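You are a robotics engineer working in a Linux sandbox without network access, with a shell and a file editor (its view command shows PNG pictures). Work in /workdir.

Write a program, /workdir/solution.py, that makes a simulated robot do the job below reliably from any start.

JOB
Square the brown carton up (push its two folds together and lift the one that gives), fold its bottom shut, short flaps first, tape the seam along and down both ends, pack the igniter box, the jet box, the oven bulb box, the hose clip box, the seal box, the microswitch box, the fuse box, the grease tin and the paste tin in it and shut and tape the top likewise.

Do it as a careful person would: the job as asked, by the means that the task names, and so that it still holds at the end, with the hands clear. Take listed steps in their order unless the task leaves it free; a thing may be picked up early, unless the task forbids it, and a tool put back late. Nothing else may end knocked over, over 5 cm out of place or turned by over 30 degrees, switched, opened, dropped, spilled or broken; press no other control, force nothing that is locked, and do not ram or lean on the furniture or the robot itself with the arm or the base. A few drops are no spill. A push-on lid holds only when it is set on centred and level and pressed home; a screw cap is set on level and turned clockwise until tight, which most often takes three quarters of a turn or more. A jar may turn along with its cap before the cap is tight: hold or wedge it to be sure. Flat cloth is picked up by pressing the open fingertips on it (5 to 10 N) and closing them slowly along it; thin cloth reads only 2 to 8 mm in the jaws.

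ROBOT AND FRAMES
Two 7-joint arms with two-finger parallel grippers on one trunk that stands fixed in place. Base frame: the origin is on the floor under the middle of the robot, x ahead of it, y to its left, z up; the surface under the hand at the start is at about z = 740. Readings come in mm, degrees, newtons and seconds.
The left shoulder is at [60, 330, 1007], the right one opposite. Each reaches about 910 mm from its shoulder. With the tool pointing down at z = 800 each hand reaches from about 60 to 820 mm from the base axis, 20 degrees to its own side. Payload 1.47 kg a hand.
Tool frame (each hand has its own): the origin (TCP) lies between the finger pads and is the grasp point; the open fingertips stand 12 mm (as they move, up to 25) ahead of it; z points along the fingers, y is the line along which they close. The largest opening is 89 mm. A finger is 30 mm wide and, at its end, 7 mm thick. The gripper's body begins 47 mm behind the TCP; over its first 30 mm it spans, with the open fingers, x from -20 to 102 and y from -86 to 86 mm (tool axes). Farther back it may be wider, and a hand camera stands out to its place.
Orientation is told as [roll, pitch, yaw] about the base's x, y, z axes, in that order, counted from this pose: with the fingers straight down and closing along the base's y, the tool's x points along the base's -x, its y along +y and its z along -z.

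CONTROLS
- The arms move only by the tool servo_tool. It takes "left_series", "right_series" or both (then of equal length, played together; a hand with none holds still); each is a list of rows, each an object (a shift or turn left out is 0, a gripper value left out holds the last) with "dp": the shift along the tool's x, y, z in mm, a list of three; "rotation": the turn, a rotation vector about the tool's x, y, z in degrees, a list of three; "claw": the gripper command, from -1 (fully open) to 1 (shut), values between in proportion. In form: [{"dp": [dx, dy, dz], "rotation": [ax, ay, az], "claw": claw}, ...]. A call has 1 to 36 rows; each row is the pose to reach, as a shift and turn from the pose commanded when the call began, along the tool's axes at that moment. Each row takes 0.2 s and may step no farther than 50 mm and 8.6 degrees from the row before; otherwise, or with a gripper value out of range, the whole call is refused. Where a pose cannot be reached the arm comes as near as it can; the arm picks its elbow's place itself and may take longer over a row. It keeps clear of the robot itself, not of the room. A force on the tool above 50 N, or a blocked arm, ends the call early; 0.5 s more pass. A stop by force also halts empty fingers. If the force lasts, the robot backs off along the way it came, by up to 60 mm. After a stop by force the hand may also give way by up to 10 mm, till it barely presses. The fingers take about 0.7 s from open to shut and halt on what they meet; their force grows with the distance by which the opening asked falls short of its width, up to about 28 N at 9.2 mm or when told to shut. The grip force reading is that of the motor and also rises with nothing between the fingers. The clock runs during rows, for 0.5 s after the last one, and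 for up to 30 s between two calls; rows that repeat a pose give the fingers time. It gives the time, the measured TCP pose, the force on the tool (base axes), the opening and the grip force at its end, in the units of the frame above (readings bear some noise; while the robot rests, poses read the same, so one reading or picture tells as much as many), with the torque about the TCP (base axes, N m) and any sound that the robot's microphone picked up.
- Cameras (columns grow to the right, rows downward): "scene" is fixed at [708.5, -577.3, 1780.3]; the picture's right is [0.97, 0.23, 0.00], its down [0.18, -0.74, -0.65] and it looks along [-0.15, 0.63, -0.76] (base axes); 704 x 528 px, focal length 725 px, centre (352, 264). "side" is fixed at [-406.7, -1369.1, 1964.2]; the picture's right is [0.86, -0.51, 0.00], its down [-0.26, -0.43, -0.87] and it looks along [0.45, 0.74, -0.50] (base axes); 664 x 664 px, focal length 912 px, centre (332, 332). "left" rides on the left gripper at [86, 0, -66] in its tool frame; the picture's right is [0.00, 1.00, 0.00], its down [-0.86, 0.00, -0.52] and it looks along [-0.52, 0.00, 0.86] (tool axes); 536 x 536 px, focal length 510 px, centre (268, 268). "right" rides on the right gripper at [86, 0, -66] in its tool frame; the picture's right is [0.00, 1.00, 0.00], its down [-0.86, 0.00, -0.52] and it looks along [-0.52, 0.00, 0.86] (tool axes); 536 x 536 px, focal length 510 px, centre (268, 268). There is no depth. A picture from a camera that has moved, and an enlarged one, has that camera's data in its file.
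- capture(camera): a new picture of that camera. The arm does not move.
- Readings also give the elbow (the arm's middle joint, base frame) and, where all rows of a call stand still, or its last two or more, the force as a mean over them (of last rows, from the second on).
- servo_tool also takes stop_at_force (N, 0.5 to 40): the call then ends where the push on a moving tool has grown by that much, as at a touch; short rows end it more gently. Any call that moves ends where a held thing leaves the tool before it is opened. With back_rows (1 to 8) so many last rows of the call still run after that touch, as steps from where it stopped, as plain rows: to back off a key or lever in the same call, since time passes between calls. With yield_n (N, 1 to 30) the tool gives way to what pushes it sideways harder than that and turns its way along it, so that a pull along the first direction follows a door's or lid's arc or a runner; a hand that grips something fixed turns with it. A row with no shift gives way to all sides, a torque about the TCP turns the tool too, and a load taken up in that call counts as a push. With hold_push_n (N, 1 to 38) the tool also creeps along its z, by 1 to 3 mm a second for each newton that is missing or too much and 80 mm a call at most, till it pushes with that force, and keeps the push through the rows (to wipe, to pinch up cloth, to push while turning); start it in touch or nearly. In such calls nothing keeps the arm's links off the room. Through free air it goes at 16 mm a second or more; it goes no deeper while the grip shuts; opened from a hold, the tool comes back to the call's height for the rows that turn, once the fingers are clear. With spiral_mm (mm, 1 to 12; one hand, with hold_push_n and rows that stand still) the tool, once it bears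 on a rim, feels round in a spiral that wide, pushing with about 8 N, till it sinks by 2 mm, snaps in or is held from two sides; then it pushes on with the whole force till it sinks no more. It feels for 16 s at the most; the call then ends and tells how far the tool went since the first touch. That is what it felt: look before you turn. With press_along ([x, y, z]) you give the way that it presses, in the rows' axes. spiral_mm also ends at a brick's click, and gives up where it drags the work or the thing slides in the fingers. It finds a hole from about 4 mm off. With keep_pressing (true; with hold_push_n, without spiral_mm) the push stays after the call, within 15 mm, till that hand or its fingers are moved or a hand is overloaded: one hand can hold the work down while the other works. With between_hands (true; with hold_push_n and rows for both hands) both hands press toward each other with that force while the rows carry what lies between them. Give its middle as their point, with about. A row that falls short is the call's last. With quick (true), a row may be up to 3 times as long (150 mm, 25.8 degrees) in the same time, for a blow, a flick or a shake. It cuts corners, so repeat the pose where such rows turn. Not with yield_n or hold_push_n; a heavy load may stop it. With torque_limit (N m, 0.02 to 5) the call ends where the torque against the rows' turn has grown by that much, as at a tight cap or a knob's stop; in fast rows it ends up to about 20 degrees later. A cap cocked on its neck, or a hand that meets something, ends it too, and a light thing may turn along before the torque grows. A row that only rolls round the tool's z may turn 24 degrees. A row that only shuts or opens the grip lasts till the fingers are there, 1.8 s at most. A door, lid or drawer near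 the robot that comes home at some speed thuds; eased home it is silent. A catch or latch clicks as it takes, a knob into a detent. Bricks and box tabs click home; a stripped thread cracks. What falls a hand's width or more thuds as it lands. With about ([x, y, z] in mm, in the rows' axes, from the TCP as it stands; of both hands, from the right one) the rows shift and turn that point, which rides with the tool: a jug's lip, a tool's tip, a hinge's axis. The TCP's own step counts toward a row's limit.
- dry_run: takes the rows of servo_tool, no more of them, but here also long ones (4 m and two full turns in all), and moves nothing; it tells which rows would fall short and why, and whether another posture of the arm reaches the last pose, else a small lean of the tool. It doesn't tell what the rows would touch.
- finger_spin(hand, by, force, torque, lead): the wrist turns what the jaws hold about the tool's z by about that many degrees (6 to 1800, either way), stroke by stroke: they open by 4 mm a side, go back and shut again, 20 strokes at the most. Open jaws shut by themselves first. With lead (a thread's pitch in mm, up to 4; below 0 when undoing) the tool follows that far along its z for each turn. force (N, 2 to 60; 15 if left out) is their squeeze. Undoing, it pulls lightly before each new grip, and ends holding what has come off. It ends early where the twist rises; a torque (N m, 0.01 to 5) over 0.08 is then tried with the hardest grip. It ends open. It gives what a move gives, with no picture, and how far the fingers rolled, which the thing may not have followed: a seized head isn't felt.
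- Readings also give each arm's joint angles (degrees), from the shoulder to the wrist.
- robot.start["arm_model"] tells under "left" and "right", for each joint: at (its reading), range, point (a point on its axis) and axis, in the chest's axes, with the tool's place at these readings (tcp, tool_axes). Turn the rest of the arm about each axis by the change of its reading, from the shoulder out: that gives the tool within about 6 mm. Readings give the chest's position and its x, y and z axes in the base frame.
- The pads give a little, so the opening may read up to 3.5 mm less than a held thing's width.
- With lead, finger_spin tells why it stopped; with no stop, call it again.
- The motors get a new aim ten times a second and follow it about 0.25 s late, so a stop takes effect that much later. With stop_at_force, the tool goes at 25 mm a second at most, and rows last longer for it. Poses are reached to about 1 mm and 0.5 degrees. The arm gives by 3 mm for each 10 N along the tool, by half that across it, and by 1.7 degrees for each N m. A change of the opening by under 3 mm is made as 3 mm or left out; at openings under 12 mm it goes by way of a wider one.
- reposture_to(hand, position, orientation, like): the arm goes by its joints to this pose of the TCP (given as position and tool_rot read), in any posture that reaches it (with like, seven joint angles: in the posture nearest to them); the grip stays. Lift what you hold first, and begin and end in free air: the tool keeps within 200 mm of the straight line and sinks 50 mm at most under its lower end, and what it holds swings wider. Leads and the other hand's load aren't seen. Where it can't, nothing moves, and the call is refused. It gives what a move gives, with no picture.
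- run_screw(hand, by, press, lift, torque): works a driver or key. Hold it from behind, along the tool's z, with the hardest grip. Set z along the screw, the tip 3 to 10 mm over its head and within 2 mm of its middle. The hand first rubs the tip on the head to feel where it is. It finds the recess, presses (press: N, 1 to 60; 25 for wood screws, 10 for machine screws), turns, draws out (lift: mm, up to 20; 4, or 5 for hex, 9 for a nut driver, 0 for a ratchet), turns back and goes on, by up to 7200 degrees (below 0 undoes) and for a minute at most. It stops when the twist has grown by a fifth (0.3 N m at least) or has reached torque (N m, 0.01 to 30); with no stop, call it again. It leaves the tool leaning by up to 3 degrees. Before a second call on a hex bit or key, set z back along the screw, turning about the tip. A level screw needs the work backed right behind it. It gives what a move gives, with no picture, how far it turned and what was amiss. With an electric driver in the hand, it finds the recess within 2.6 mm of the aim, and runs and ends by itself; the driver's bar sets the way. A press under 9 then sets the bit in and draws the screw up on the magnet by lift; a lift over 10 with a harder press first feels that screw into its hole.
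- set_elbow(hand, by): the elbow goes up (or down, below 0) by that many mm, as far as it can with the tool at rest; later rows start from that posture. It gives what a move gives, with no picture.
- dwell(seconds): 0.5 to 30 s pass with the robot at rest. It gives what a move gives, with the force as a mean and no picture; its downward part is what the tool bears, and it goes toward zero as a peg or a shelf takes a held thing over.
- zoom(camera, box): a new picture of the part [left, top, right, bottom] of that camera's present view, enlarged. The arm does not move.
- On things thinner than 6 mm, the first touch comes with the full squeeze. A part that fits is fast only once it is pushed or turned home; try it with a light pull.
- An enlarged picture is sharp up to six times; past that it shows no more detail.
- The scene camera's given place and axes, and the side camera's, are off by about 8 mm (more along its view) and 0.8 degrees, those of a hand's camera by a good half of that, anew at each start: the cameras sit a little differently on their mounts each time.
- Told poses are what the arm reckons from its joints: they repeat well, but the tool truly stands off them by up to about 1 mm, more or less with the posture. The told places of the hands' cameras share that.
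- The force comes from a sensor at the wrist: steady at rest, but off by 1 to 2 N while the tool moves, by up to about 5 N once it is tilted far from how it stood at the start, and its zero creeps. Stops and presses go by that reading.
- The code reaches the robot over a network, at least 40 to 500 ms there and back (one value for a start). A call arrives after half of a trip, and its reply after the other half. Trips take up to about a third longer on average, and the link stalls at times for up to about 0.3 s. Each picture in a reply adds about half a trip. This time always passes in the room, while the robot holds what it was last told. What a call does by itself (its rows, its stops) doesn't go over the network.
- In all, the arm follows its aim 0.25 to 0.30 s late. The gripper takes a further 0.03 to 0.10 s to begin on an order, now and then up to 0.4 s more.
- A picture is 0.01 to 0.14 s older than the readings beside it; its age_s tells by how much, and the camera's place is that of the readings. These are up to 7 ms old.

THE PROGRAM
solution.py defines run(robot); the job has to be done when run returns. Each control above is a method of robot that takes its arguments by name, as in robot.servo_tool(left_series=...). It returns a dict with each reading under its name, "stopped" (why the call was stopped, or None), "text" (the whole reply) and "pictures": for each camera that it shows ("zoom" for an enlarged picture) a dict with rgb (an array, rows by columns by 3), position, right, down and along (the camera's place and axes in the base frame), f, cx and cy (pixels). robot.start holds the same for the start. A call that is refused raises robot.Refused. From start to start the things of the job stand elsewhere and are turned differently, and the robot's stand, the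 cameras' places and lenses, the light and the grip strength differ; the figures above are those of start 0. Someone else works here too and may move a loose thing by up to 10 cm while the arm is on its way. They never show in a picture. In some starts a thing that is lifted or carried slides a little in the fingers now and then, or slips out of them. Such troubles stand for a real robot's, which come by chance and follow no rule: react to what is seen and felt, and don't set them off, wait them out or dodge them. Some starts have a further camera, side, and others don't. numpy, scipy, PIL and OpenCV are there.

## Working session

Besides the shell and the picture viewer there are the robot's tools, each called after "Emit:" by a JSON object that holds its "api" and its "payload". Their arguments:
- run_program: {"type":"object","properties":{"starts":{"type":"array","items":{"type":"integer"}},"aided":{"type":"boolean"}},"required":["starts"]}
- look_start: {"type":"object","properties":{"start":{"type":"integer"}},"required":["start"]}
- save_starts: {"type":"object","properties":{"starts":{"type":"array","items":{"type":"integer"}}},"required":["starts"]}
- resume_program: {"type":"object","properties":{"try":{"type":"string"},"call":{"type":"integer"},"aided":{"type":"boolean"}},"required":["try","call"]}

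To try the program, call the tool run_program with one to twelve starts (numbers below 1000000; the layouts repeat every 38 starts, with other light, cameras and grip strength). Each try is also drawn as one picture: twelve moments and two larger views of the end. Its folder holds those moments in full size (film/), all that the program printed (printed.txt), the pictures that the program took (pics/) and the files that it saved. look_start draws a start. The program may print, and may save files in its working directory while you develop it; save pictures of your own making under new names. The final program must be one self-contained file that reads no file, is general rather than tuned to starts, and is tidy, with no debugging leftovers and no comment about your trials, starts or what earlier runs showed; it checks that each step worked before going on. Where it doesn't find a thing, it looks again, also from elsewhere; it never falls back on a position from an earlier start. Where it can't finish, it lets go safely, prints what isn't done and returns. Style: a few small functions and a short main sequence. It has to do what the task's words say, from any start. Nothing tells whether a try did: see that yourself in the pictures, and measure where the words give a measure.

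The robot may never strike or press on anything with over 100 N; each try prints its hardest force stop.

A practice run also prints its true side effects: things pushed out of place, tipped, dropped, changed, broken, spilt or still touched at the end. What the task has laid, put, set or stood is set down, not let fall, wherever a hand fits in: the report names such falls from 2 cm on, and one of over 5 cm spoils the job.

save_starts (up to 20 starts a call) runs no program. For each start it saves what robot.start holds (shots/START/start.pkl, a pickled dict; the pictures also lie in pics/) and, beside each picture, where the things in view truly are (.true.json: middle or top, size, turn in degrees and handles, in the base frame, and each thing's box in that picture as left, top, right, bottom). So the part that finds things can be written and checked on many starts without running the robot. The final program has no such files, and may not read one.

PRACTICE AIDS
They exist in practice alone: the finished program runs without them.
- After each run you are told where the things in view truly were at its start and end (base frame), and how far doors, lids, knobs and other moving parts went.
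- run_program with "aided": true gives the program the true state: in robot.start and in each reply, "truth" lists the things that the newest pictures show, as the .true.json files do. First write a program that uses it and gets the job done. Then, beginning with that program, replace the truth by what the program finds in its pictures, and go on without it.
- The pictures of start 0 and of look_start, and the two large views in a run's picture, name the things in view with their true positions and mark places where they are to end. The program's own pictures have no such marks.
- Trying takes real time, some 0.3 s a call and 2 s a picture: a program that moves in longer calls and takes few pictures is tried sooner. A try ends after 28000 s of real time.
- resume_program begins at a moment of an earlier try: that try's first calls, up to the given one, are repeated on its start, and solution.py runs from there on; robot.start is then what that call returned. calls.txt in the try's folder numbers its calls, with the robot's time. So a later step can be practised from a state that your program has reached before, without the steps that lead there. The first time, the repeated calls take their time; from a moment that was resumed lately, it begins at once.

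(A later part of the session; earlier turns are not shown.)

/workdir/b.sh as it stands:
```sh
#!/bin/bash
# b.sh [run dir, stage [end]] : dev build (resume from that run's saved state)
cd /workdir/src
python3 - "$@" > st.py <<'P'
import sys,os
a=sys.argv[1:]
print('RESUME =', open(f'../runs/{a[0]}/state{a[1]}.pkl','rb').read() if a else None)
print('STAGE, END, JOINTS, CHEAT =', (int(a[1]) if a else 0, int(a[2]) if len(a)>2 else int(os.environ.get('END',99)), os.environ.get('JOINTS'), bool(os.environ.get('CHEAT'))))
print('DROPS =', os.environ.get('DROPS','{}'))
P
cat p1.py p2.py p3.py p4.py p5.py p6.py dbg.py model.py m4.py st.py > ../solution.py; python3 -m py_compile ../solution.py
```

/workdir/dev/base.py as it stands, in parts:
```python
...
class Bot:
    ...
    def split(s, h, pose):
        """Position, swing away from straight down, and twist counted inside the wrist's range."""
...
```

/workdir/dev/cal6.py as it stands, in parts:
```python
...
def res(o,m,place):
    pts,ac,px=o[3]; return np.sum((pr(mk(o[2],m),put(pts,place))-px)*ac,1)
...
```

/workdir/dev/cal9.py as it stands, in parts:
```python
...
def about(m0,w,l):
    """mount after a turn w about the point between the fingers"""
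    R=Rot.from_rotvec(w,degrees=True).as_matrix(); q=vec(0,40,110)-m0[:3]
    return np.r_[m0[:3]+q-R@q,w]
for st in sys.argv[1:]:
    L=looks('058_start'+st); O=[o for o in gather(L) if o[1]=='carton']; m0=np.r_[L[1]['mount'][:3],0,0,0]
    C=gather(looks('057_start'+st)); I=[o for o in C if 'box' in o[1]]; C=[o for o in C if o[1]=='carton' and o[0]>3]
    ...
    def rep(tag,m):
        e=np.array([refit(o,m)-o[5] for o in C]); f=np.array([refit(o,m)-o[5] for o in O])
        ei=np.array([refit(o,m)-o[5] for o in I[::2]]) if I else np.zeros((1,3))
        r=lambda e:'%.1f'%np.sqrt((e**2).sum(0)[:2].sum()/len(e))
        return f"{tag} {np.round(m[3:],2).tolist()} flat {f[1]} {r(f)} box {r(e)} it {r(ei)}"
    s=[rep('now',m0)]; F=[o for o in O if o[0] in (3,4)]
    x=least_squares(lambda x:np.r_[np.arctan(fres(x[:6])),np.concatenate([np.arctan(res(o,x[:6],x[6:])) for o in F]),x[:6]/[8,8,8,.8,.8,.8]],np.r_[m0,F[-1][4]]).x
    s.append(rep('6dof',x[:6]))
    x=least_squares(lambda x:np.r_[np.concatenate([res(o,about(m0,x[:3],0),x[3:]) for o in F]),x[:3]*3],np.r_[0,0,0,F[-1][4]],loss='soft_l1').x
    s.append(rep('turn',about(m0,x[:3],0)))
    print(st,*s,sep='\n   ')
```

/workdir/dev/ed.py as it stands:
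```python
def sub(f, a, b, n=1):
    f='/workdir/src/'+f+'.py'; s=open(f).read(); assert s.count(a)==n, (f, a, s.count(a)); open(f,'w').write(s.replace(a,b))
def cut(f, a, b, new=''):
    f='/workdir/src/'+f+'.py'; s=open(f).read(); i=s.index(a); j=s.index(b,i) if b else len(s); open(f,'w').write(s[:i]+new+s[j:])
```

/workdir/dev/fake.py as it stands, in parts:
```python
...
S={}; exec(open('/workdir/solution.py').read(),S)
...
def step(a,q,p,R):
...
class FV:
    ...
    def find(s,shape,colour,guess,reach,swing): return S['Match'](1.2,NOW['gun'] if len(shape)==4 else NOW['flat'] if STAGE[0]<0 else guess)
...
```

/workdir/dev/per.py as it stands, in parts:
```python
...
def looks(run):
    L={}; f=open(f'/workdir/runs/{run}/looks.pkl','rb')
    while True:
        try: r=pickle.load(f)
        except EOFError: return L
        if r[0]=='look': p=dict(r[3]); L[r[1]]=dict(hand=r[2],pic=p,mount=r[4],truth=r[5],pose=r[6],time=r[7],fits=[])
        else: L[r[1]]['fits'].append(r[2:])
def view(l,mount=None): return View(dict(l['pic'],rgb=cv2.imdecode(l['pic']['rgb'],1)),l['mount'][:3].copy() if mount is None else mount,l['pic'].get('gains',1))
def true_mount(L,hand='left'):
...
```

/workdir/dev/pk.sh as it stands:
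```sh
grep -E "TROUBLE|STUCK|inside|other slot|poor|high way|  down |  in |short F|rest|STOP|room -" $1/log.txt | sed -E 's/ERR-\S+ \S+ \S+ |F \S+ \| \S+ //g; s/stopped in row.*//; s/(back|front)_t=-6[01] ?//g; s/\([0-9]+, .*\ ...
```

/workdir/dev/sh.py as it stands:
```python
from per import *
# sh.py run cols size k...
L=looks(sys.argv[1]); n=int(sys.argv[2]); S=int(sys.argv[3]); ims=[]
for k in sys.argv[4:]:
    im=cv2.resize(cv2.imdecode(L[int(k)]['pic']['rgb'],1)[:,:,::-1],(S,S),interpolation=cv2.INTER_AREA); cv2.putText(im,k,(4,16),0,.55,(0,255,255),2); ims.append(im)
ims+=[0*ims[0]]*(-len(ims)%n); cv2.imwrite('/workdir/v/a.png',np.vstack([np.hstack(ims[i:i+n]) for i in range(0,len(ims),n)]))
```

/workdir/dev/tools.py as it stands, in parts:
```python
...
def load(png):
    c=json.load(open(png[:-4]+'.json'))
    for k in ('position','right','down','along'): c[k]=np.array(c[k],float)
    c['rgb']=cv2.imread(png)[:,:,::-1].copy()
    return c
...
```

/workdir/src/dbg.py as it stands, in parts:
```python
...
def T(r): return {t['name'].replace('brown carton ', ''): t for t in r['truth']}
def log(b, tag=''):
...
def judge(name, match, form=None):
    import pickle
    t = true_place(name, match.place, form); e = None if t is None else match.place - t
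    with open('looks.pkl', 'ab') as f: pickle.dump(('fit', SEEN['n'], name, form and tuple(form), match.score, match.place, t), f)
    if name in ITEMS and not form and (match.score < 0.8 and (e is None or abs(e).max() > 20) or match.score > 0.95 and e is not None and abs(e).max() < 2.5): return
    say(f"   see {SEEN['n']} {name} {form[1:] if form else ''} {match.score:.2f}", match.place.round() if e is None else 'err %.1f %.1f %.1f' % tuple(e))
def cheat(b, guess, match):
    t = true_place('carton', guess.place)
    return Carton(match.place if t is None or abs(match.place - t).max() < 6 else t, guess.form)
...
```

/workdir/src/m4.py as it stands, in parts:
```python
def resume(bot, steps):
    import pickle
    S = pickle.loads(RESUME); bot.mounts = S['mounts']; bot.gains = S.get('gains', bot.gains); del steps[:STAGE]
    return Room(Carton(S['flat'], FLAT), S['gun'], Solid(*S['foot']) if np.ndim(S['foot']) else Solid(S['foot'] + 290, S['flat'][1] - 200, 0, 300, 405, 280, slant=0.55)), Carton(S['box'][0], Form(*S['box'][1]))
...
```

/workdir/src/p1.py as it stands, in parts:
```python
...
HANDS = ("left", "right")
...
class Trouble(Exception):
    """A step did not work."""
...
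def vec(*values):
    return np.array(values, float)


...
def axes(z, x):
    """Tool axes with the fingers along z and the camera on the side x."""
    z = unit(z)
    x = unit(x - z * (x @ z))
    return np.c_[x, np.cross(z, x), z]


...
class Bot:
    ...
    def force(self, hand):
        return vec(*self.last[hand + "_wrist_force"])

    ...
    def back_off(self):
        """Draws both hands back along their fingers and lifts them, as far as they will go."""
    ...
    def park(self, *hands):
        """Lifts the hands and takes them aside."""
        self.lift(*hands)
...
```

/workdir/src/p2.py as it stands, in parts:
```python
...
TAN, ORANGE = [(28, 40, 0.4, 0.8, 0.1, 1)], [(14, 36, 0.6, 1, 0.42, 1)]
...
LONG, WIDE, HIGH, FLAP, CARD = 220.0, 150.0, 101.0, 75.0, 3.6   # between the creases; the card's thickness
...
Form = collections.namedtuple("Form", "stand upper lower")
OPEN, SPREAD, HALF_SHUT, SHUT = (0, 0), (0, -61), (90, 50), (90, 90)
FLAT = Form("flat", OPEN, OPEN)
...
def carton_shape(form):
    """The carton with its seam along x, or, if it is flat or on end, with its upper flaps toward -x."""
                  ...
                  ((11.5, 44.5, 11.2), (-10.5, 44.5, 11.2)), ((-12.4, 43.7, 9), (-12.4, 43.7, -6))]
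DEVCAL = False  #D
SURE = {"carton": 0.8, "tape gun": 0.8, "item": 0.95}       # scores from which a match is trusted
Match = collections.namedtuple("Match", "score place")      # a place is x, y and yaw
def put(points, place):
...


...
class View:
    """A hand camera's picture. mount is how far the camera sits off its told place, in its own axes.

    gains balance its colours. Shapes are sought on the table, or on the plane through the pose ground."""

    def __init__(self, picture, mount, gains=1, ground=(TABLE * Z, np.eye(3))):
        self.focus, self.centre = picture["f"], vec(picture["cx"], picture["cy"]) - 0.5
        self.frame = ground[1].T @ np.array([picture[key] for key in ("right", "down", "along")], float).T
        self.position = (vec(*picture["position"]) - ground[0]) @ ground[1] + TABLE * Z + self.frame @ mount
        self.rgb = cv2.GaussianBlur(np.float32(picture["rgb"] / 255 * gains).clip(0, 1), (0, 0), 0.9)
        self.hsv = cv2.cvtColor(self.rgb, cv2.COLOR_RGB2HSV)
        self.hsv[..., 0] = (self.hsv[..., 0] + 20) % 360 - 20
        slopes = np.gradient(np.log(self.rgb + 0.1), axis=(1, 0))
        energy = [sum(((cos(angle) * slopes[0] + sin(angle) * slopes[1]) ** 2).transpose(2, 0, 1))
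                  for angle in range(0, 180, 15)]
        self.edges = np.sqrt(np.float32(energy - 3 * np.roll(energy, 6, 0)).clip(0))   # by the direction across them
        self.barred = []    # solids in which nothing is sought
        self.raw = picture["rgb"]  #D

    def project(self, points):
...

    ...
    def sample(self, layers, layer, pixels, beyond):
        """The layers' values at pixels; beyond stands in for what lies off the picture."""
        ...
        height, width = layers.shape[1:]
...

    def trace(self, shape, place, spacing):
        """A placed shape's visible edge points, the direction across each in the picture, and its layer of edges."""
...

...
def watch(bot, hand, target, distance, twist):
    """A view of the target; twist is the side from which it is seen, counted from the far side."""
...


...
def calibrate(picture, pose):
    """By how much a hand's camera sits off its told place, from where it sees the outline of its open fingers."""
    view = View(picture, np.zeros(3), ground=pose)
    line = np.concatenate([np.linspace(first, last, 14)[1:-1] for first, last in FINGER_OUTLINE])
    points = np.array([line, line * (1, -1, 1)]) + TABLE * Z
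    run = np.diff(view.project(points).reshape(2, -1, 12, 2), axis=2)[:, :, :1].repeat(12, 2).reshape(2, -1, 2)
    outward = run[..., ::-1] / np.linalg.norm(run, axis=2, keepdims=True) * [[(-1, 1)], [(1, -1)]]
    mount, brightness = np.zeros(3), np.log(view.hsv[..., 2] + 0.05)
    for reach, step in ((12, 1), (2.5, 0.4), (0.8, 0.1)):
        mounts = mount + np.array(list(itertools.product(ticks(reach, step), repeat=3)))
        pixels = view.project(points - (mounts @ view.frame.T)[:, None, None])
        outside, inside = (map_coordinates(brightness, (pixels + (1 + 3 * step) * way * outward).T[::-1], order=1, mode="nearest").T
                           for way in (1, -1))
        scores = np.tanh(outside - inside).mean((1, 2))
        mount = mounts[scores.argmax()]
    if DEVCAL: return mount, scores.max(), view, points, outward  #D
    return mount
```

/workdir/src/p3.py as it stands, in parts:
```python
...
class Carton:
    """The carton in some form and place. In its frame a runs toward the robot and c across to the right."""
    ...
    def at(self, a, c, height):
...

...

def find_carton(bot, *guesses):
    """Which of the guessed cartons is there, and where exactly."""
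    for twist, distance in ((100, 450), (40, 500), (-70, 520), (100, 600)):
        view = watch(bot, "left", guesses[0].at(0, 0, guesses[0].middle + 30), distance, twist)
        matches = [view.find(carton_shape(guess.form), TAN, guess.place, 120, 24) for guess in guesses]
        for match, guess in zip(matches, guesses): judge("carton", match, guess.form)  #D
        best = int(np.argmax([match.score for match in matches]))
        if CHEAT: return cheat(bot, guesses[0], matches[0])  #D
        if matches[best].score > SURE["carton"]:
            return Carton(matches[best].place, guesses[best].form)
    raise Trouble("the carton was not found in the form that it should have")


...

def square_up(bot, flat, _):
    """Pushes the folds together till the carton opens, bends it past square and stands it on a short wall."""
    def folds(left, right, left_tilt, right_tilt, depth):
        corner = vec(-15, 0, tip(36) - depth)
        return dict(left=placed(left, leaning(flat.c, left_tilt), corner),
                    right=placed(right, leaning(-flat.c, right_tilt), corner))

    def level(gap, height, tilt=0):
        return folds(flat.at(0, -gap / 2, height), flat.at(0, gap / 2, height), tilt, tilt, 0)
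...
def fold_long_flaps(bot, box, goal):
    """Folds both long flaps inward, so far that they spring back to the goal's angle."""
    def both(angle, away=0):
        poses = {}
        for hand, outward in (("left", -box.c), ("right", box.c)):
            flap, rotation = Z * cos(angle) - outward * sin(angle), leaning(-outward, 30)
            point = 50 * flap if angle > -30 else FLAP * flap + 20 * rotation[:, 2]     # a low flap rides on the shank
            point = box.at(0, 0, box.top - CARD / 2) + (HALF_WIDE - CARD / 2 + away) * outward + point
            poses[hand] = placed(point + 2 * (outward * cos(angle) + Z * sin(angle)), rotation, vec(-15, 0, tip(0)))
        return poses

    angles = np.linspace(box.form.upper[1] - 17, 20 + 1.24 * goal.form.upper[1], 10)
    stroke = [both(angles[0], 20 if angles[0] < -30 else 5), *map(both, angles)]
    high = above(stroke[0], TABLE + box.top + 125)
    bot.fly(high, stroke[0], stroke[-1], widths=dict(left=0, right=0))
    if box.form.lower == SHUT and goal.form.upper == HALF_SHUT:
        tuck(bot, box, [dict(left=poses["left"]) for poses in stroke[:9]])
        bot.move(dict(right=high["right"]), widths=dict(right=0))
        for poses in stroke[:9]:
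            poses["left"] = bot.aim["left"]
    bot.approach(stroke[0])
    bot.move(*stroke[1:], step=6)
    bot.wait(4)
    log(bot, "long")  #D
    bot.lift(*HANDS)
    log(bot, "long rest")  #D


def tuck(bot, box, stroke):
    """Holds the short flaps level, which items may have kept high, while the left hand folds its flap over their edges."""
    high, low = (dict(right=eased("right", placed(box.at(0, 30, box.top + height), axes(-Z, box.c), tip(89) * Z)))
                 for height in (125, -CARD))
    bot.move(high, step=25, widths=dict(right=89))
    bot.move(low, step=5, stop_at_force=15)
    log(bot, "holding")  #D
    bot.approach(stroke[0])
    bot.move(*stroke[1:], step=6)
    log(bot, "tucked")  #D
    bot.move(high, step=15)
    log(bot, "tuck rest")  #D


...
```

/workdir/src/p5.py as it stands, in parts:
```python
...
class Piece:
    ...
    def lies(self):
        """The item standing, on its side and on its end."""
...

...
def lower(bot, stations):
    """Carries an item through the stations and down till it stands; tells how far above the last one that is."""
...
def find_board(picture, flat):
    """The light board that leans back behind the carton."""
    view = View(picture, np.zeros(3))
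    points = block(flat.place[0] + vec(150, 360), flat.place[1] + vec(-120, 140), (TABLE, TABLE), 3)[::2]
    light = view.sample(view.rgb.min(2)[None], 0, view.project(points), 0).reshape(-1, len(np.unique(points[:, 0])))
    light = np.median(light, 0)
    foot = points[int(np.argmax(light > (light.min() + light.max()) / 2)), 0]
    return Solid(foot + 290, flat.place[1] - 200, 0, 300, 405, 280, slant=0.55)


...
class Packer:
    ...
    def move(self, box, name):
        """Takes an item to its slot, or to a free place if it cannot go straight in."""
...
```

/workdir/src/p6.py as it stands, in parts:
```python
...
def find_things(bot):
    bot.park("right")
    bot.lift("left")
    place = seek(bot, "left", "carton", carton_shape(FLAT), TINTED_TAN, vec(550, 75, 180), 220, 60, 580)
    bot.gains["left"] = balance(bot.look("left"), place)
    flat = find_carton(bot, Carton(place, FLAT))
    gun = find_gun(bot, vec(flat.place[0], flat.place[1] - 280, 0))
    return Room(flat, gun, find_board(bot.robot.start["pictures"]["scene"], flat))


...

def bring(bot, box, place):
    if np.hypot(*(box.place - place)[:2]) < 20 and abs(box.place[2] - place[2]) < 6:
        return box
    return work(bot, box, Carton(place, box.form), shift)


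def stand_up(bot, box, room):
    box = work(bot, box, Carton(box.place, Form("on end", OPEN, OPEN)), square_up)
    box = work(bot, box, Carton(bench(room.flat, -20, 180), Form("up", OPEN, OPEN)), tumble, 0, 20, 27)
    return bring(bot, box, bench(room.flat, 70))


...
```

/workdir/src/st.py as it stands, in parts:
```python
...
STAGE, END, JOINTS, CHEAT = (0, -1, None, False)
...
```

```bash
cd /workdir/dev && python3 - <<'E'
s=open('cal9.py').read()
s=s.replace("L=looks('058_start'+st); ","L=looks('058_start'+st); T=L[3]['fits'][0][4]\n    for l in L.values(): l['fits']=[(*f[:4],T) for f in l['fits'] if f[0]=='carton']\n    ")
i=s.index("    s=[rep('now'")
s=s[:i]+'''    s=[rep('now',m0)]
    for ks in ((3,4),(6,7),(1,3,4),(4,5,7)):
      F=[o for o in O if o[0] in ks]
      x=least_squares(lambda x:np.r_[np.arctan(fres(x[:6])),np.concatenate([res(o,x[:6],x[6:]) for o in F]),x[:6]/[8,8,8,.8,.8,.8]],np.r_[m0,F[-1][4]],loss='soft_l1').x
      s.append(rep('6dof'+str(ks),x[:6]))
    F=[o for o in O if o[0] in (6,7)]
    x=least_squares(lambda x:np.concatenate([res(o,about(m0,[*x[:2],0],0),x[2:]) for o in F]),np.r_[0,0,F[-1][4]],loss='soft_l1').x
    s.append(rep('turn2',about(m0,[*x[:2],0],0)))
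    print(st,*s,sep='\\n   ')
'''
open('cal9.py','w').write(s)
E
export OMP_NUM_THREADS=1; (python3 cal9.py 6 37 18 > /tmp/c1.txt 2>&1 & python3 cal9.py 13 33 > /tmp/c2.txt 2>&1; wait); cat /tmp/c1.txt /tmp/c2.txt
```

```text
6
   now [0.0, 0.0, 0.0] flat [ 2.1  8.4 -0. ] 7.3 box 8.9 it 0.0
   6dof(3, 4) [-0.78, -0.21, 0.42] flat [-0.1  0.6 -0.6] 1.0 box 2.2 it 0.0
   6dof(6, 7) [-0.74, -0.06, 0.38] flat [ 0.8  1.  -0.5] 1.1 box 2.8 it 0.0
   6dof(1, 3, 4) [-0.77, 0.18, 0.27] flat [ 0.3  0.4 -0.2] 0.9 box 2.3 it 0.0
   6dof(4, 5, 7) [0.57, 0.5, -0.83] flat [0.5 2.9 1. ] 2.0 box 3.7 it 0.0
   turn2 [-0.92, 0.1, 0.0] flat [ 0.3  1.1 -0.1] 1.3 box 2.7 it 0.0
37
   now [0.0, 0.0, 0.0] flat [ 2.5 -1.7  0.6] 4.5 box 6.3 it 1.6
   6dof(3, 4) [-0.04, -0.44, 0.01] flat [-0.8 -1.3  0.4] 2.2 box 4.4 it 1.0
   6dof(6, 7) [-0.05, -0.56, 0.0] flat [-2.5 -2.1  0.4] 1.8 box 4.1 it 1.9
   6dof(1, 3, 4) [-0.11, -0.9, 1.6] flat [-0.4 -1.1 -1.2] 1.5 box 4.0 it 3.1
   6dof(4, 5, 7) [-0.16, -0.81, 0.89] flat [-1.4 -2.3 -0.5] 1.7 box 4.5 it 1.8
   turn2 [-0.22, -0.63, 0.0] flat [-3.  -2.   0.3] 2.0 box 4.4 it 2.0
18
   now [0.0, 0.0, 0.0] flat [-0.8  1.2 -0.1] 4.6 box 3.9 it 3.4
   6dof(3, 4) [-0.25, -0.31, 0.21] flat [-3.5 -0.1 -0.4] 2.9 box 2.3 it 2.0
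   6dof(6, 7) [-0.43, -0.9, 2.06] flat [-4.  -0.7 -2.3] 2.7 box 3.1 it 3.9
   6dof(1, 3, 4) [-0.09, -0.63, 1.97] flat [-2.9 -0.2 -2.2] 2.3 box 3.0 it 3.5
   6dof(4, 5, 7) [-0.25, -0.47, 0.32] flat [-5.2 -0.1 -0.6] 2.7 box 2.2 it 1.3
   turn2 [-0.37, -0.59, 0.0] flat [-6.4  0.1 -0.4] 3.2 box 2.3 it 0.9
13
   now [0.0, 0.0, 0.0] flat [ 1.3 -3.1  0.9] 3.3 box 5.1 it 2.5
   6dof(3, 4) [0.26, -0.28, 0.38] flat [ 1.2 -0.5  0.5] 1.8 box 3.4 it 1.2
   6dof(6, 7) [0.26, -0.24, 0.36] flat [ 1.5 -0.6  0.5] 1.8 box 3.5 it 1.1
   6dof(1, 3, 4) [0.29, -0.32, 0.48] flat [ 1.2 -0.2  0.4] 1.8 box 3.3 it 1.2
   6dof(4, 5, 7) [0.25, -0.21, 0.42] flat [ 1.7 -0.9  0.5] 1.9 box 3.8 it 1.2
   turn2 [0.27, -0.18, 0.0] flat [ 1.  -0.5  0.9] 2.0 box 3.5 it 1.5
33
   now [0.0, 0.0, 0.0] flat [ 3.7 -4.   0.4] 3.8 box 4.2 it 2.0
   6dof(3, 4) [0.17, -0.49, -0.25] flat [ 0.3 -1.3  0.4] 1.7 box 3.0 it 0.9
   6dof(6, 7) [0.35, -0.23, -0.3] flat [ 1.9 -1.4  0.6] 1.7 box 2.4 it 1.4
   6dof(1, 3, 4) [0.19, -0.46, -0.35] flat [ 0.4 -1.2  0.5] 1.6 box 2.8 it 0.9
   6dof(4, 5, 7) [0.49, -0.45, 1.41] flat [ 4.  -1.6 -1. ] 2.3 box 3.2 it 2.8
   turn2 [0.21, -0.32, 0.0] flat [ 2.1 -1.4  0.3] 1.7 box 2.5 it 1.3
```

```bash
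cd /workdir && python3 - <<'E'
import re,glob,collections
R=collections.defaultdict(list); W=collections.defaultdict(list)
for d in glob.glob('runs/057*'):
    last=None; st=0; bad=d.endswith(('t13','t8','t33','t18','t11','t27','t37'))
    for l in open(d+'/log.txt'):
        if l.startswith('== stage'): st=int(l.split()[2])
        m=re.match(r'   see (\d+) carton (\(.*\)) (-?\d\.\d\d)',l)
        if m and st<5:
            (R if m[1]!=last else W)[(st,m[2])].append(float(m[3])); last=m[1]
for k in sorted(R): print('first',k,sorted(R[k])[:5],max(R[k]))
for k in sorted(W): print('other',k,sorted(W[k])[-4:])
E
for s in 11 27 37; do awk '/== stage 5/,0' runs/057_start$s/log.txt | grep -E "see.*carton|TROUBLE|LENG|long rest" | sed -E 's/\(\(([-0-9, ]+)\), \(90, 90\)\)/[\1]/; s/F \S+ \| \S+//; s/ +/ /g;s/ err.*//; s/see [0-9]+ carton//' | cut -c1-70 | tr '\n' '|'; echo; done
```

```text
first (0, '((0, 0), (0, 0))') [0.52, 0.55, 0.56, 0.92, 0.95] 1.13
first (1, '((89, 0), (0, 0))') [1.07, 1.08, 1.08, 1.08, 1.1] 1.14
first (1, '((90, 50), (0, 0))') [1.05, 1.09, 1.09, 1.1, 1.1] 1.16
first (2, '((90, 90), (0, 0))') [0.98, 0.98, 1.0, 1.04, 1.06] 1.12
first (3, '((0, 0), (90, 90))') [1.03, 1.04, 1.05, 1.06, 1.13] 1.13
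first (3, '((90, 90), (0, 0))') [0.98, 1.0, 1.01, 1.02, 1.03] 1.04
first (4, '((0, -61), (90, 90))') [0.89, 0.91, 0.92, 0.94, 0.95] 1.18
first (4, '((0, 0), (90, 90))') [0.96, 0.99, 1.0] 1.0
other (0, '((0, 0), (0, 0))') [1.08, 1.11, 1.11, 1.11]
other (1, '((0, 0), (0, 0))') [0.91, 0.92, 0.93, 0.93]
other (1, '((89, 0), (0, 0))') [0.84, 0.86, 0.86, 0.87]
other (2, '((90, 50), (0, 0))') [0.9, 0.93, 0.93, 0.95]
other (3, '((90, 90), (0, 0))') [0.88, 0.88, 0.9, 0.9]
other (4, '((0, -61), (90, 90))') [0.85]
other (4, '((0, 0), (90, 90))') [0.96, 0.97, 1.0, 1.03]
  [89, -61] 1.14|  [0, -61] 0.92|#1050 long rest front_t=-43 right_t=83 left_t=81 back_t=-63 (475, -16,|  [90, 50] 0.88|  [89, -61] 0.97|#1110 long rest back_t=41 front_t=43 left_t=87 right_t=87 (475, -22, 7|  [90, 50] 1.13|  [89, -61] 0.94|  [90, 50] 1.07|  [90, 50] 1.08|  [90, 90] 1.06|  [90, 50] 0.89|LENGTHS [np.int64(89), np.int64(89)]|
  [89, -61] 1.10|  [0, -61] 0.89|#1007 long rest front_t=-47 right_t=88 back_t=-64 (479, 123, 792, -2, |  [90, 50] 0.98|  [89, -61] 1.09|#1065 long rest front_t=-39 right_t=88 back_t=-65 (469, 61, 792, 9, 90|  [90, 50] 0.99|  [89, -61] 1.05|#1124 long rest front_t=32 back_t=40 right_t=88 (470, 51, 792, 9, 90)|  [90, 50] 1.09|  [89, -61] 0.93|  [90, 50] 0.99|  [90, 50] 0.98|  [90, 90] 1.06|  [90, 50] 0.86|LENGTHS [np.int64(89), np.int64(89)]|
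  [89, -61] 1.06|  [0, -61] 0.82|#979 long rest front_t=-46 left_t=78 right_t=82 back_t=-64 back_wall=9|  [90, 50] 0.86|  [89, -61] 0.98|#1039 long rest front_t=-42 right_t=82 left_t=78 back_t=-64 back_wall=|  [90, 50] 1.00|  [89, -61] 1.01|#1098 long rest back_t=40 front_t=45 right_t=87 left_t=87 (525, -45, 7|  [90, 50] 0.99|  [89, -61] 0.92|  [90, 50] 1.10|  [90, 50] 1.10|  [90, 90] 1.05|  [90, 50] 0.90|LENGTHS [np.int64(89), np.int64(89)]|
```

```bash
cd /workdir/dev && cat > fs.py <<'E'
from per import *
import collections
def edge(v,shape,place):
    marks=np.array([cv2.blur(cv2.dilate(e/(e+0.04),np.ones((3,3))),(3,3)) for e in v.edges])
    pts,_,layer=v.trace(shape,place,4); px=v.project(put(pts,place)); m=v.sample(marks,layer,px,np.nan)
    top=pts[:,2]>pts[:,2].max()-20
    return np.nanmean(m), np.nanmean(m[top]) if top.any() else -1
for run in sys.argv[1:]:
    for k,l in looks(run).items():
        F=[f for f in l['fits'] if f[0]=='carton' and f[1]]
        if not F: continue
        v=view(l); T={n:t.get('now') for n,t in l['truth'].items() if n!='n' and 'now' in t}
        for name,form,score,place,t in F:
            f=Form(*form)
            if f.stand!='up': continue
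            w='bottom' if f.lower==OPEN else 'top'
            d=[abs(T[f'{s} {w} flap']-f.upper[i]) for i,ss in enumerate((('left','right'),('front','back'))) for s in ss if f'{s} {w} flap' in T]
            print(run[9:],k,f.upper,f.lower[0],round(max(d)) if d else -1,'%.2f %.2f %.2f'%(score,*edge(v,carton_shape(f),place)))
E
export OMP_NUM_THREADS=1; (python3 fs.py 057_start{8,11,13,18} 055_start10 > /tmp/c1.txt 2>&1 & python3 fs.py 057_start{27,33,37} 056_start10 > /tmp/c2.txt 2>&1; wait); cat /tmp/c1.txt /tmp/c2.txt > /tmp/c.txt; python3 - <<'E'
import re,collections,numpy as np
D=collections.defaultdict(list)
for l in open('/tmp/c.txt'):
    m=re.match(r'(\d+) (\d+) (\(.*\)) (\d+) (-?\d+) (\S+) (\S+) (\S+)',l)
    if m and int(m[5])>=0: D[(m[3],m[4],'right' if int(m[5])<14 else 'WRONG' if int(m[5])>25 else 'mid')].append([float(x) for x in m.groups()[5:]])
for k in sorted(D):
    a=np.array(D[k]); print(k,len(a),*[f'{a[:,i].min():.2f}-{a[:,i].max():.2f}' for i in range(3)])
E
```

```text
('(0, -61)', '90', 'WRONG') 10 0.79-0.92 0.48-0.60 0.21-0.72
('(0, -61)', '90', 'right') 21 0.89-1.18 0.66-0.82 0.71-0.86
('(0, 0)', '0', 'WRONG') 7 0.86-0.93 0.47-0.53 0.53-0.62
('(0, 0)', '0', 'right') 21 1.06-1.13 0.62-0.71 0.74-0.85
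('(0, 0)', '90', 'WRONG') 8 0.82-1.03 0.47-0.67 0.40-0.52
('(0, 0)', '90', 'right') 12 0.96-1.13 0.62-0.74 0.68-0.84
('(89, -61)', '90', 'WRONG') 12 0.88-0.97 0.45-0.62 0.26-0.74
('(89, -61)', '90', 'mid') 8 0.94-1.09 0.62-0.72 0.45-0.64
('(89, -61)', '90', 'right') 7 1.03-1.14 0.67-0.77 0.64-0.79
('(89, 0)', '0', 'WRONG') 7 0.82-0.87 0.41-0.47 0.20-0.30
('(89, 0)', '0', 'right') 7 1.07-1.14 0.62-0.68 0.74-0.81
('(90, 50)', '0', 'WRONG') 7 0.85-0.95 0.47-0.54 0.09-0.19
('(90, 50)', '0', 'right') 7 1.05-1.16 0.61-0.72 0.69-0.87
('(90, 50)', '90', 'WRONG') 38 0.55-1.04 0.29-0.65 0.07-0.53
('(90, 50)', '90', 'mid') 3 0.98-1.09 0.53-0.68 0.28-0.72
('(90, 50)', '90', 'right') 7 0.99-1.13 0.59-0.69 0.49-0.60
('(90, 90)', '0', 'right') 14 0.76-1.12 0.36-0.72 0.41-0.75
('(90, 90)', '90', 'WRONG') 31 0.62-1.01 0.34-0.61 0.32-0.58
('(90, 90)', '90', 'right') 3 1.05-1.06 0.70-0.72 0.70-0.72
```

```bash
cd /workdir && python3 - <<'E'
import sys; sys.path.insert(0,'dev')
from ed import *
sub('p3','''    """Holds the short flaps level, which items may have kept high, while the left hand folds its flap over their edges."""''',
'''    """Holds the short flaps down, which items may have kept high, while the left hand folds its flap over their edges."""''')
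sub('p3','for height in (125, -CARD))','for height in (125, -32))')
sub('p3','bot.move(low, step=5, stop_at_force=15)','bot.move(low, step=5, stop_at_force=9)')
sub('p3','20 + 1.24 * goal.form.upper[1]','20 + 1.35 * goal.form.upper[1]')
sub('p2','(90, 50), (90, 90)','(90, 46), (90, 90)')
sub('p3','''    log(bot, "long")  #D
''','''    log(bot, "long")  #D
    if goal.form.upper == HALF_SHUT and min(bot.force(hand)[2] for hand in HANDS) < 5:
        raise Trouble("the long flaps are not under the fingers")
''')
cut('p3','def find_carton','def square_up','''def find_carton(bot, *guesses, doubt=0):
    """Which of the guessed cartons is there, and where exactly. The first has to match better by doubt."""
    for twist, distance in ((100, 450), (40, 500), (-70, 520), (100, 600)):
        view = watch(bot, "left", guesses[0].at(0, 0, guesses[0].middle + 30), distance, twist)
        matches = [view.find(carton_shape(guess.form), TAN, guess.place, 120, 24) for guess in guesses]
        for match, guess in zip(matches, guesses): judge("carton", match, guess.form)  #D
        best = int(np.argmax([match.score - doubt * (match is matches[0]) for match in matches]))
        if CHEAT: return cheat(bot, guesses[0], matches[0])  #D
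        if matches[best].score > SURE["carton"]:
            return Carton(matches[best].place, guesses[best].form)
    raise Trouble("the carton was not found in the form that it should have")


def work(bot, box, goal, step, *details):
    """Does a step that should make the carton into goal; looks whether it did, and tries again if not."""
    for _ in range(3):
        doubt = 0
        try:
            step(bot, box, goal, *details)
        except Trouble as trouble:
            print(f"{step.__name__}: {trouble}")
            log(bot, f"TROUBLE {trouble}")  #D
            bot.back_off()
            doubt = 0.1
        bot.park("right")
        box = find_carton(bot, goal, box, doubt=doubt)
        if box.form == goal.form:
            return box
    raise Trouble("the carton did not take the form that it should have")


''')
cut('p6','def bring','def stand_up','''def bring(bot, box, place):
    for _ in range(2):
        if np.hypot(*(box.place - place)[:2]) > 20 or abs(box.place[2] - place[2]) > 6:
            box = work(bot, box, Carton(place, box.form), shift)
    return box


''')
sub('p2','''    """A hand camera's picture. mount is how far the camera sits off its told place, in its own axes.

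    gains balance''','''    """A hand camera's picture. mount is how far the camera is off its told place (mm, own axes) and aim (pixels).

    gains balance''')
sub('p2','vec(picture["cx"], picture["cy"]) - 0.5','vec(picture["cx"], picture["cy"]) - 0.5 + mount[3:]')
sub('p2','self.frame @ mount\n','self.frame @ mount[:3]\n')
sub('p2','View(picture, np.zeros(3), ground=pose)','View(picture, np.zeros(5), ground=pose)')
sub('p5','View(picture, np.zeros(3))','View(picture, np.zeros(5))')
sub('p2','''    if DEVCAL: return mount, scores.max(), view, points, outward  #D
    return mount''','''    return np.r_[mount, 0, 0]


def true_aim(bot, place):
    """Corrects the left camera's aim, so that views from opposite sides agree on where the flat carton lies."""
    distance, fingers = 450, 110    # the camera is turned about the fingers, which it sees right already
    views = [watch(bot, "left", put(0 * Z, place), distance, twist) for twist in (-80, 100)]
    scores, places = zip(*(view.find(carton_shape(FLAT), TAN, place, 25, 5) for view in views))
    for score, seen in zip(scores, places): judge("carton", Match(score, seen), FLAT)  #D
    if min(scores) > SURE["carton"]:
        errors = [view.project(put(0 * Z, seen)) - view.project(put(0 * Z, np.mean(places, 0))) for view, seen in zip(views, places)]
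        error = np.mean(errors, 0) / (1 - fingers / distance)
        bot.mounts["left"] += np.r_[error * fingers / views[0].focus, 0, error]''')
sub('p2','DEVCAL = False  #D\n','')
sub('p6','''    flat = find_carton(bot, Carton(place, FLAT))''','''    true_aim(bot, place)
    flat = find_carton(bot, Carton(place, FLAT))''')
sub('m4',"bot.mounts = S['mounts'];","bot.mounts = {h: np.r_[m, 0, 0][:5] for h, m in S['mounts'].items()};")
s=open('dev/per.py').read().replace("l['mount'][:3].copy() if","np.r_[l['mount'],0,0][:5] if"); open('dev/per.py','w').write(s)
E
grep -n "mount\|calibrate\|true_aim\|find_things" dev/fake.py | cut -c1-160; cat > dev/at.sh <<'E'
#!/bin/bash
# at.sh run stage : call number at which that stage began
t=$(grep "== stage $2 " /workdir/runs/$1/log.txt | awk '{print $5}'); awk -v t=$t '$2<=t+0.45 {c=$1} END {print c}' /workdir/runs/$1/calls.txt
E
chmod +x dev/at.sh; dev/at.sh 057_start13 5; dev/at.sh 057_start18 5; dev/at.sh 054_start10 5; ./b.sh 057_start13 5 6
```

```text
86:    elif a[0]!='mount': SAID.append(f'{STAGE[0]} '+' '.join(map(str,a)))
116:S['calibrate']=lambda *a:np.zeros(3); S['balance']=lambda *a:1
468
671
618
```

```bash
cd /workdir && sed -i "s/S\['calibrate'\]=lambda \*a:np.zeros(3);/S['calibrate']=lambda *a:np.zeros(5); S['true_aim']=lambda b,p:[S['watch'](b,'left',S['put'](0*S['Z'],p),450,t) for t in (-80,100)];/" dev/fake.py && echo ok
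```

```text
ok
```

Emit:
{"api": "resume_program", "payload": {"try": "057_start13", "call": 468, "aided": true}}

```text
start 13: the program ran to its end; ended at 1436 s after 168 calls; force stops 0; side effects: none; picture: runs/059_start13/film.png
truly, at the start (base frame, mm): brown carton middle [514.0, 51.0, 742.0], turned -73.0 degrees; igniter box middle [411.0, 352.0, 758.0], turned -129.0 degrees; brown carton inside top [472.0, 37.0, 818.0], turned -73.0 degrees; jet box middle [683.0, 301.0, 754.0], turned 154.0 degrees; oven bulb box middle [495.0, 399.0, 757.0], turned 70.0 degrees; hose clip box middle [808.0, 221.0, 756.0], turned 70.0 degrees; seal box middle [508.0, 315.0, 753.0], turned -11.0 degrees; microswitch box middle [609.0, 356.0, 755.0], turned 170.0 degrees; fuse box middle [534.0, 242.0, 752.0], turned -79.0 degrees; grease tin middle [662.0, 215.0, 756.0], turned 41.0 degrees; paste tin middle [829.0, 327.0, 756.0], turned 125.0 degrees; brown carton back bottom flap middle [474.0, -119.0, 751.0], turned to 0.0 degrees (shut 90.0, open 0.0); brown carton back wall middle [559.0, -92.0, 751.0], turned to 178.0 degrees (shut 90.0, open 0.0); brown carton right bottom flap middle [489.0, -151.0, 744.0], turned to -0.0 degrees (shut 90.0, open 0.0); brown carton front bottom flap middle [430.0, 24.0, 742.0], turned to 0.0 degrees (shut 90.0, open 0.0); brown carton left bottom flap middle [423.0, 59.0, 748.0], turned to 0.0 degrees (shut 90.0, open 0.0)
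truly, at the end (base frame, mm): brown carton middle [563.0, 4.0, 792.0], turned -15.0 degrees; igniter box middle [531.0, -23.0, 764.0], turned 78.0 degrees; brown carton inside top [543.0, -70.0, 748.0], turned -15.0 degrees; jet box middle [582.0, -128.0, 761.0], turned -105.0 degrees; oven bulb box middle [509.0, -114.0, 763.0], turned -102.0 degrees; hose clip box middle [511.0, -69.0, 763.0], turned -102.0 degrees; seal box middle [606.0, -39.0, 760.0], turned -105.0 degrees; microswitch box middle [585.0, -82.0, 763.0], turned 75.0 degrees; fuse box middle [524.0, -116.0, 791.0], turned 78.0 degrees; grease tin middle [551.0, -74.0, 792.0], turned -56.0 degrees; paste tin middle [549.0, -26.0, 796.0], turned 19.0 degrees; brown carton back top flap middle [536.0, -108.0, 843.0], turned to 90.3 degrees (shut 90.0, open 0.0); red tape gun middle [560.0, -294.0, 769.0], turned -14.0 degrees; brown carton back wall middle [526.0, -145.0, 792.0], turned to 91.0 degrees (shut 90.0, open 0.0); brown carton left top flap middle [473.0, -51.0, 839.0], turned to 90.0 degrees (shut 90.0, open 0.0); brown carton right top flap middle [616.0, -90.0, 839.0], turned to 90.0 degrees (shut 90.0, open 0.0)
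truly, parts that move: brown carton back bottom flap turns from 90 (shut) to 0 (open) degrees: 0 at the start, 0 to 90.3 on the way, 90 at the end; brown carton back wall turns from 90 (shut) to 0 (open) degrees: 178 at the start, 47.9 to 178 on the way, 91 at the end; brown carton right bottom flap turns from 90 (shut) to 0 (open) degrees: -0 at the start, -0 to 150.1 on the way, 89.8 at the end; brown carton front bottom flap turns from 90 (shut) to 0 (open) degrees: 0 at the start, 0 to 90.3 on the way, 90 at the end; brown carton left bottom flap turns from 90 (shut) to 0 (open) degrees: 0 at the start, 0 to 150.3 on the way, 89.7 at the end; brown carton right wall turns from 90 (shut) to 0 (open) degrees: 2 at the start, 2 to 135 on the way, 89 at the end; brown carton left top flap turns from 90 (shut) to 0 (open) degrees: 0 at the start, 0 to 138.7 on the way, 90 at the end; brown carton left wall turns from 90 (shut) to 0 (open) degrees: 2 at the start, 2 to 135 on the way, 89 at the end
```

```bash
cd /workdir && sed -E 's/stopped in row/row/; s/; the commanded.*//; s/\(\(([-0-9, ]+)\), \(90, 90\)\)/[\1]/' runs/059_start13/log.txt | cut -c1-150 | head -14; grep -E "LENG|TROU" runs/059_start13/log.txt | cut -c1-150
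```

```text
== stage 5 at 1055.6
#1086 short F 4,-0,0 | -1,1,3 right_t=142 left_t=139 (520, 5, 792, -5, 90)
#1092 short rest F 0,0,-0 | 1,-0,0 left_t=80 right_t=84 back_t=-61 front_t=-61 (520, 5, 792, -5, 90)
   see 1 carton [89, -61] 1.02 err 1.1 -2.8 0.8
   see 1 carton [0, -61] 0.82 err 1.1 -2.9 0.7
#1127 holding F 0,-0,0 | 0,-0,3 left_t=116 right_t=113 back_t=-61 (520, 5, 792, -5, 90)
#1140 tucked F 0,4,1 | 1,-1,2 front_t=45 left_t=116 right_t=113 (521, 4, 792, -5, 90)
#1143 tuck rest F 1,2,3 | 0,-0,-0 front_t=45 left_t=89 right_t=84 back_t=-61 (521, 3, 792, -5, 90)
#1163 long F -1,7,13 | -2,-2,10  ERR-l[2, 3, 8]/1 ERR-r[1, 0, 8]/0 (522, 5, 792, -4, 90)
#1166 long rest F 0,-0,0 | 0,-0,0 back_t=44 front_t=46 left_t=87 right_t=87 (522, 5, 792, -4, 90)
   see 2 carton [90, 46] 1.17 err -1.4 -3.8 -0.3
   see 2 carton [89, -61] 0.86 err -1.3 -0.4 -0.2
== stage 6 at 1175.5
#1202 shifted F 2,8,-2 | -1,-7,-3 back_t=44 front_t=45 ERR-l[2, 6, -2]/1 ERR-r[-1, -5, -3]/1 (561, 6, 795, -15, 90)
LENGTHS [np.int64(89), np.int64(89)]
```

```bash
cd /workdir/dev && cat > gt.py <<'E'
import sys,pickle,glob
for d in sorted(glob.glob(f'/workdir/runs/{sys.argv[1]}*')):
    f=open(d+'/looks.pkl','rb'); last=None; out=[]
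    st=[(float(l.split()[4]),l.split()[2]) for l in open(d+'/log.txt') if l.startswith('== stage')]
    while True:
        try: r=pickle.load(f)
        except EOFError: break
        g=r[0]=='look' and r[5].get('red tape gun')
        if g and g['centre'][2]<775:
            p=(round(g['centre'][0]),round(g['centre'][1]),round(g['yaw']))
            if not last or max(abs(a-b) for a,b in zip(p,last))>1: out.append(f"s{([s for t,s in st if t<=r[7]] or ['-'])[-1]}@{r[7]:.0f}{p}".replace(' ',''))
            last=p
    print(d[14:],*out)
E
python3 gt.py 057; python3 gt.py 059
```

```text
057_start11 s-@14(557,-234,6) s2@365(555,-234,5) s6@1156(555,-241,3) s6@1311(558,-241,1)
057_start13 s-@15(535,-266,-6) s0@89(562,-293,-13) s6@1289(562,-326,-16) s6@1313(563,-323,-17) s6@1367(562,-326,-17)
057_start18 s-@14(544,-287,-5) s2@415(545,-288,-5) s6@1660(545,-293,-8) s6@1864(544,-298,-11)
057_start27 s-@14(527,-87,-10) s2@238(532,-96,-10) s5@1073(539,-140,-13) s6@1133(541,-145,-12) s6@1329(543,-145,-13)
057_start33 s-@13(592,-285,8) s2@236(595,-315,6) s2@252(595,-317,6) s6@1092(597,-325,-1) s6@1214(597,-328,-1) s6@1262(595,-327,-1) s6@1322(596,-329,-1) s6@1369(594,-328,-1)
057_start37 s-@12(650,-222,12) s2@235(650,-224,12) s2@366(652,-223,11) s6@1154(655,-228,12) s6@1296(656,-227,11)
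057_start6 s-@17(639,-286,-2)
057_start8 s-@16(684,-204,22) s6@1356(694,-225,22) s6@1374(694,-227,21)
059_start13 s5@1107(561,-294,-14)
```

```bash
cd /workdir && for s in 13 33; do awk '/== stage 0/,/== stage 1/' runs/057_start$s/log.txt | grep -v see | sed -E 's/(left|right|back)_wall=[0-9]+ ?//g' | cut -c1-100 | tr '\n' '|'; echo; done; cd dev; python3 - <<'E'
from per import *
for s in (13,33):
    L=looks(f'057_start{s}')
    print([(k,round(l['time']),l['truth'].get('red tape gun',{}).get('centre')) for k,l in L.items() if k<13])
E
python3 sh.py 057_start33 4 330 3 5 6 7
```

```text
== stage 0 at 26.8|#44 at folds F 0,0,0 | -1,-1,4 (514, 51, 742, -73, 0)|#49 popped F -1,4,0 | 2,-3,0 (523, 30, 792, -72, 27)|#51 sunk F -6,12,5 | 3,-11,7 ERR-l[0, 7, 1]/1 ERR-r[4, -9, 5]/1 (523, 33, 786, -72, 24)|#65 bent F 0,1,0 | 0,-1,-2 (505, 87, 847, -78, 71)|#68 38 F -0,1,0 | 0,-0,-2 (521, 45, 852, -71, 86)|#70 20 F -0,0,-0 | 0,0,-1 (521, 45, 853, 107, 93)|#72 stood F -0,0,-0 | -0,-0,-0 (514, 67, 853, 108, 93)|#76 off F -0,-0,0 | 0,0,-0  (513, 71, 854, 108, 91)|#110 clasped 29 F -3,7,2 | 3,-6,-0  ERR-r[3, -6, 0]/1 (515, 65, 854, 109, 92)|#117 rolled F 0,10,-1 | -1,-10,0  ERR-r[2, -6, 0]/0 (520, 8, 879, -179, 90)|#119 down F 1,11,3 | 0,-10,2  ERR-l[2, 6, 1]/0 ERR-r[2, -6, 1]/0 (521, 8, 866, -179, 90)|#155 shifted F 2,7,-1 | -2,-7,-1  ERR-l[4, 6, 0]/0 (563, 6, 872, 165, 90)|== stage 1 at 168.7|
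== stage 0 at 24.2|#39 at folds F 0,0,0 | -0,0,0 (562, 47, 742, -84, 0)|#44 popped F -0,3,-0 | 0,-3,0 (564, 23, 792, -84, 27)|#45 sunk F -2,10,3 | -0,-10,6 ERR-l[1, 7, 0]/1 ERR-r[2, -7, 4]/1 (566, 26, 785, -84, 23)|#58 bent F 0,1,0 | -0,-1,-1 (558, 80, 847, -84, 69)|#61 38 F -0,1,0 | -0,-0,-0 (563, 36, 852, -89, 85)|#63 20 F -0,0,0 | 0,-0,0 (564, 37, 853, 96, 93)|#65 stood F 0,0,0 | -0,0,0  (561, 57, 853, 96, 92)|#70 off F -0,-0,0 | 0,0,1  (561, 57, 853, 96, 92)|#101 clasped 41 F -2,8,2 | 0,-7,1  ERR-r[1, -6, 0]/1 (562, 52, 853, 97, 92)|#107 rolled F -0,10,-0 | 1,-9,0  ERR-l[2, 6, -1]/0 ERR-r[0, -6, 0]/0 (543, 1, 883, 178, 92)|#109 down F -0,10,1 | -0,-9,4  ERR-l[2, 6, 0]/0 ERR-r[1, -6, 2]/0 (543, 1, 869, 178, 91)|#110 STOP F -1,-0,-0 | 0,1,0  ERR-l[0, 16, 1]/0 ERR-r[0, -17, 0]/0 (540, 1, 866, 180, 90) stopped in|#141 shifted F 2,8,-0 | -2,-8,0  ERR-l[3, 6, 0]/1 (561, -1, 872, 165, 90)|== stage 1 at 153.2|
[(1, 15, [535.0, -266.0, 769.0]), (2, 15, [535.0, -266.0, 769.0]), (3, 21, [535.0, -266.0, 769.0]), (4, 27, [535.0, -266.0, 769.0]), (5, 89, [562.0, -293.0, 769.0]), (6, 134, None), (7, 169, None), (8, 221, None), (9, 254, None), (10, 260, [562.0, -293.0, 769.0]), (11, 269, [562.0, -293.0, 769.0]), (12, 277, [562.0, -294.0, 769.0])]
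[(1, 13, [592.0, -285.0, 769.0]), (2, 13, [592.0, -285.0, 769.0]), (3, 20, [592.0, -285.0, 769.0]), (4, 24, [592.0, -285.0, 769.0]), (5, 81, None), (6, 122, None), (7, 153, None), (8, 202, None), (9, 231, None), (10, 236, [595.0, -315.0, 769.0]), (11, 246, [595.0, -315.0, 769.0]), (12, 252, [595.0, -317.0, 769.0])]
```

View /workdir/v/a.png

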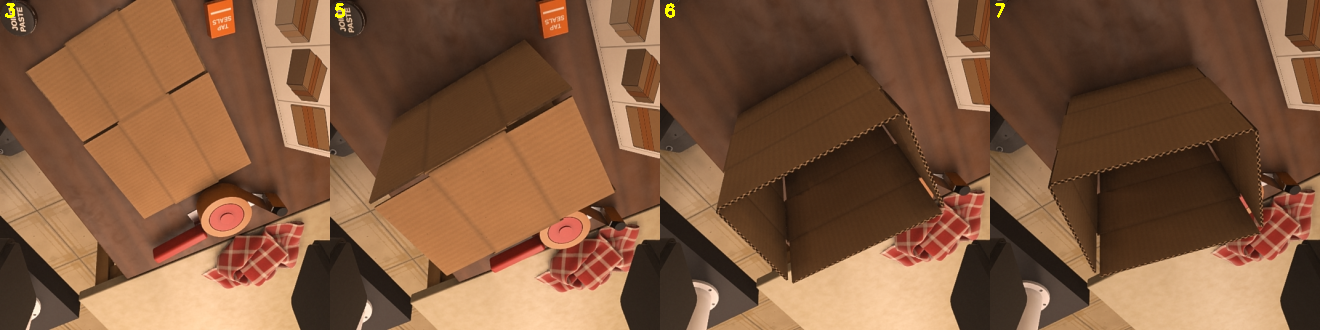

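```bash
cd /workdir
grep -E "STOP|TROUBLE|gun" runs/046_start8/log.txt | cut -c1-140 | head; cd dev; python3 - <<'E'
from per import *
L=looks('046_start8')
print([(k,l['hand'][0],round(l['time']),[l['truth'].get('red tape gun',{}).get(x) for x in ('centre','yaw','tilt')]) for k,l in L.items() if k>9])
ks=[k for k in L][-4:]
cv2.imwrite('../v/a.png',np.hstack([cv2.resize(cv2.imdecode(L[k]['pic']['rgb'],1)[:,:,::-1],(400,400)) for k in ks]))
E
```

```text
   see 3 tape gun  1.11 err 0.8 0.8 -0.3
   see 9 tape gun  1.15 err 0.8 1.0 -0.3
   see 10 tape gun  1.02 err 2.2 1.4 -0.2
#253 gun 22.1 27.6 F 0,-0,0 | 0,1,2  (600, 102, 866, 165, 90)
#278 TROUBLE stopped (right hand): the held thing left the tool; the commanded pose is now the measured one F -3,2,8 | 1,-1,2 back_b=85 fron
#279 STOP F -0,0,-0 | 1,-1,2 back_b=53 front_b=53 ERR-l[-13, 4, 32]/0 (591, 104, 866, 166, 90) stopped in row 4 (left hand): the held thing 
   see 12 tape gun  0.43 err -62.0 0.5 27.9
   see 13 tape gun  0.39 err -178.8 -22.7 -7.4
   see 14 tape gun  0.69 [ 803. -296.   24.]
   see 15 tape gun  0.57 [ 795. -315.   21.]
[(10, 'r', 246, [[684.0, -204.0, 769.0], 22.0, 0]), (11, 'r', 253, [[684.0, -205.0, 769.0], 22.0, 0]), (12, 'r', 293, [[859.0, -297.0, 767.0], -172.0, 176]), (13, 'r', 298, [[859.0, -297.0, 767.0], -172.0, 176]), (14, 'r', 303, [None, None, None]), (15, 'r', 309, [None, None, None]), (16, 'l', 323, [None, None, None]), (17, 'r', 330, [[859.0, -297.0, 767.0], -172.0, 176]), (18, 'r', 334, [[859.0, -297.0, 767.0], -172.0, 176]), (19, 'r', 340, [None, None, None]), (20, 'r', 345, [None, None, None]), (21, 'l', 357, [None, None, None]), (22, 'r', 363, [[859.0, -297.0, 767.0], -172.0, 176]), (23, 'r', 368, [[859.0, -297.0, 767.0], -172.0, 176]), (24, 'r', 374, [None, None, None]), (25, 'r',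 380, [None, None, None]), (26, 'l', 391, [None, None, None])]
```

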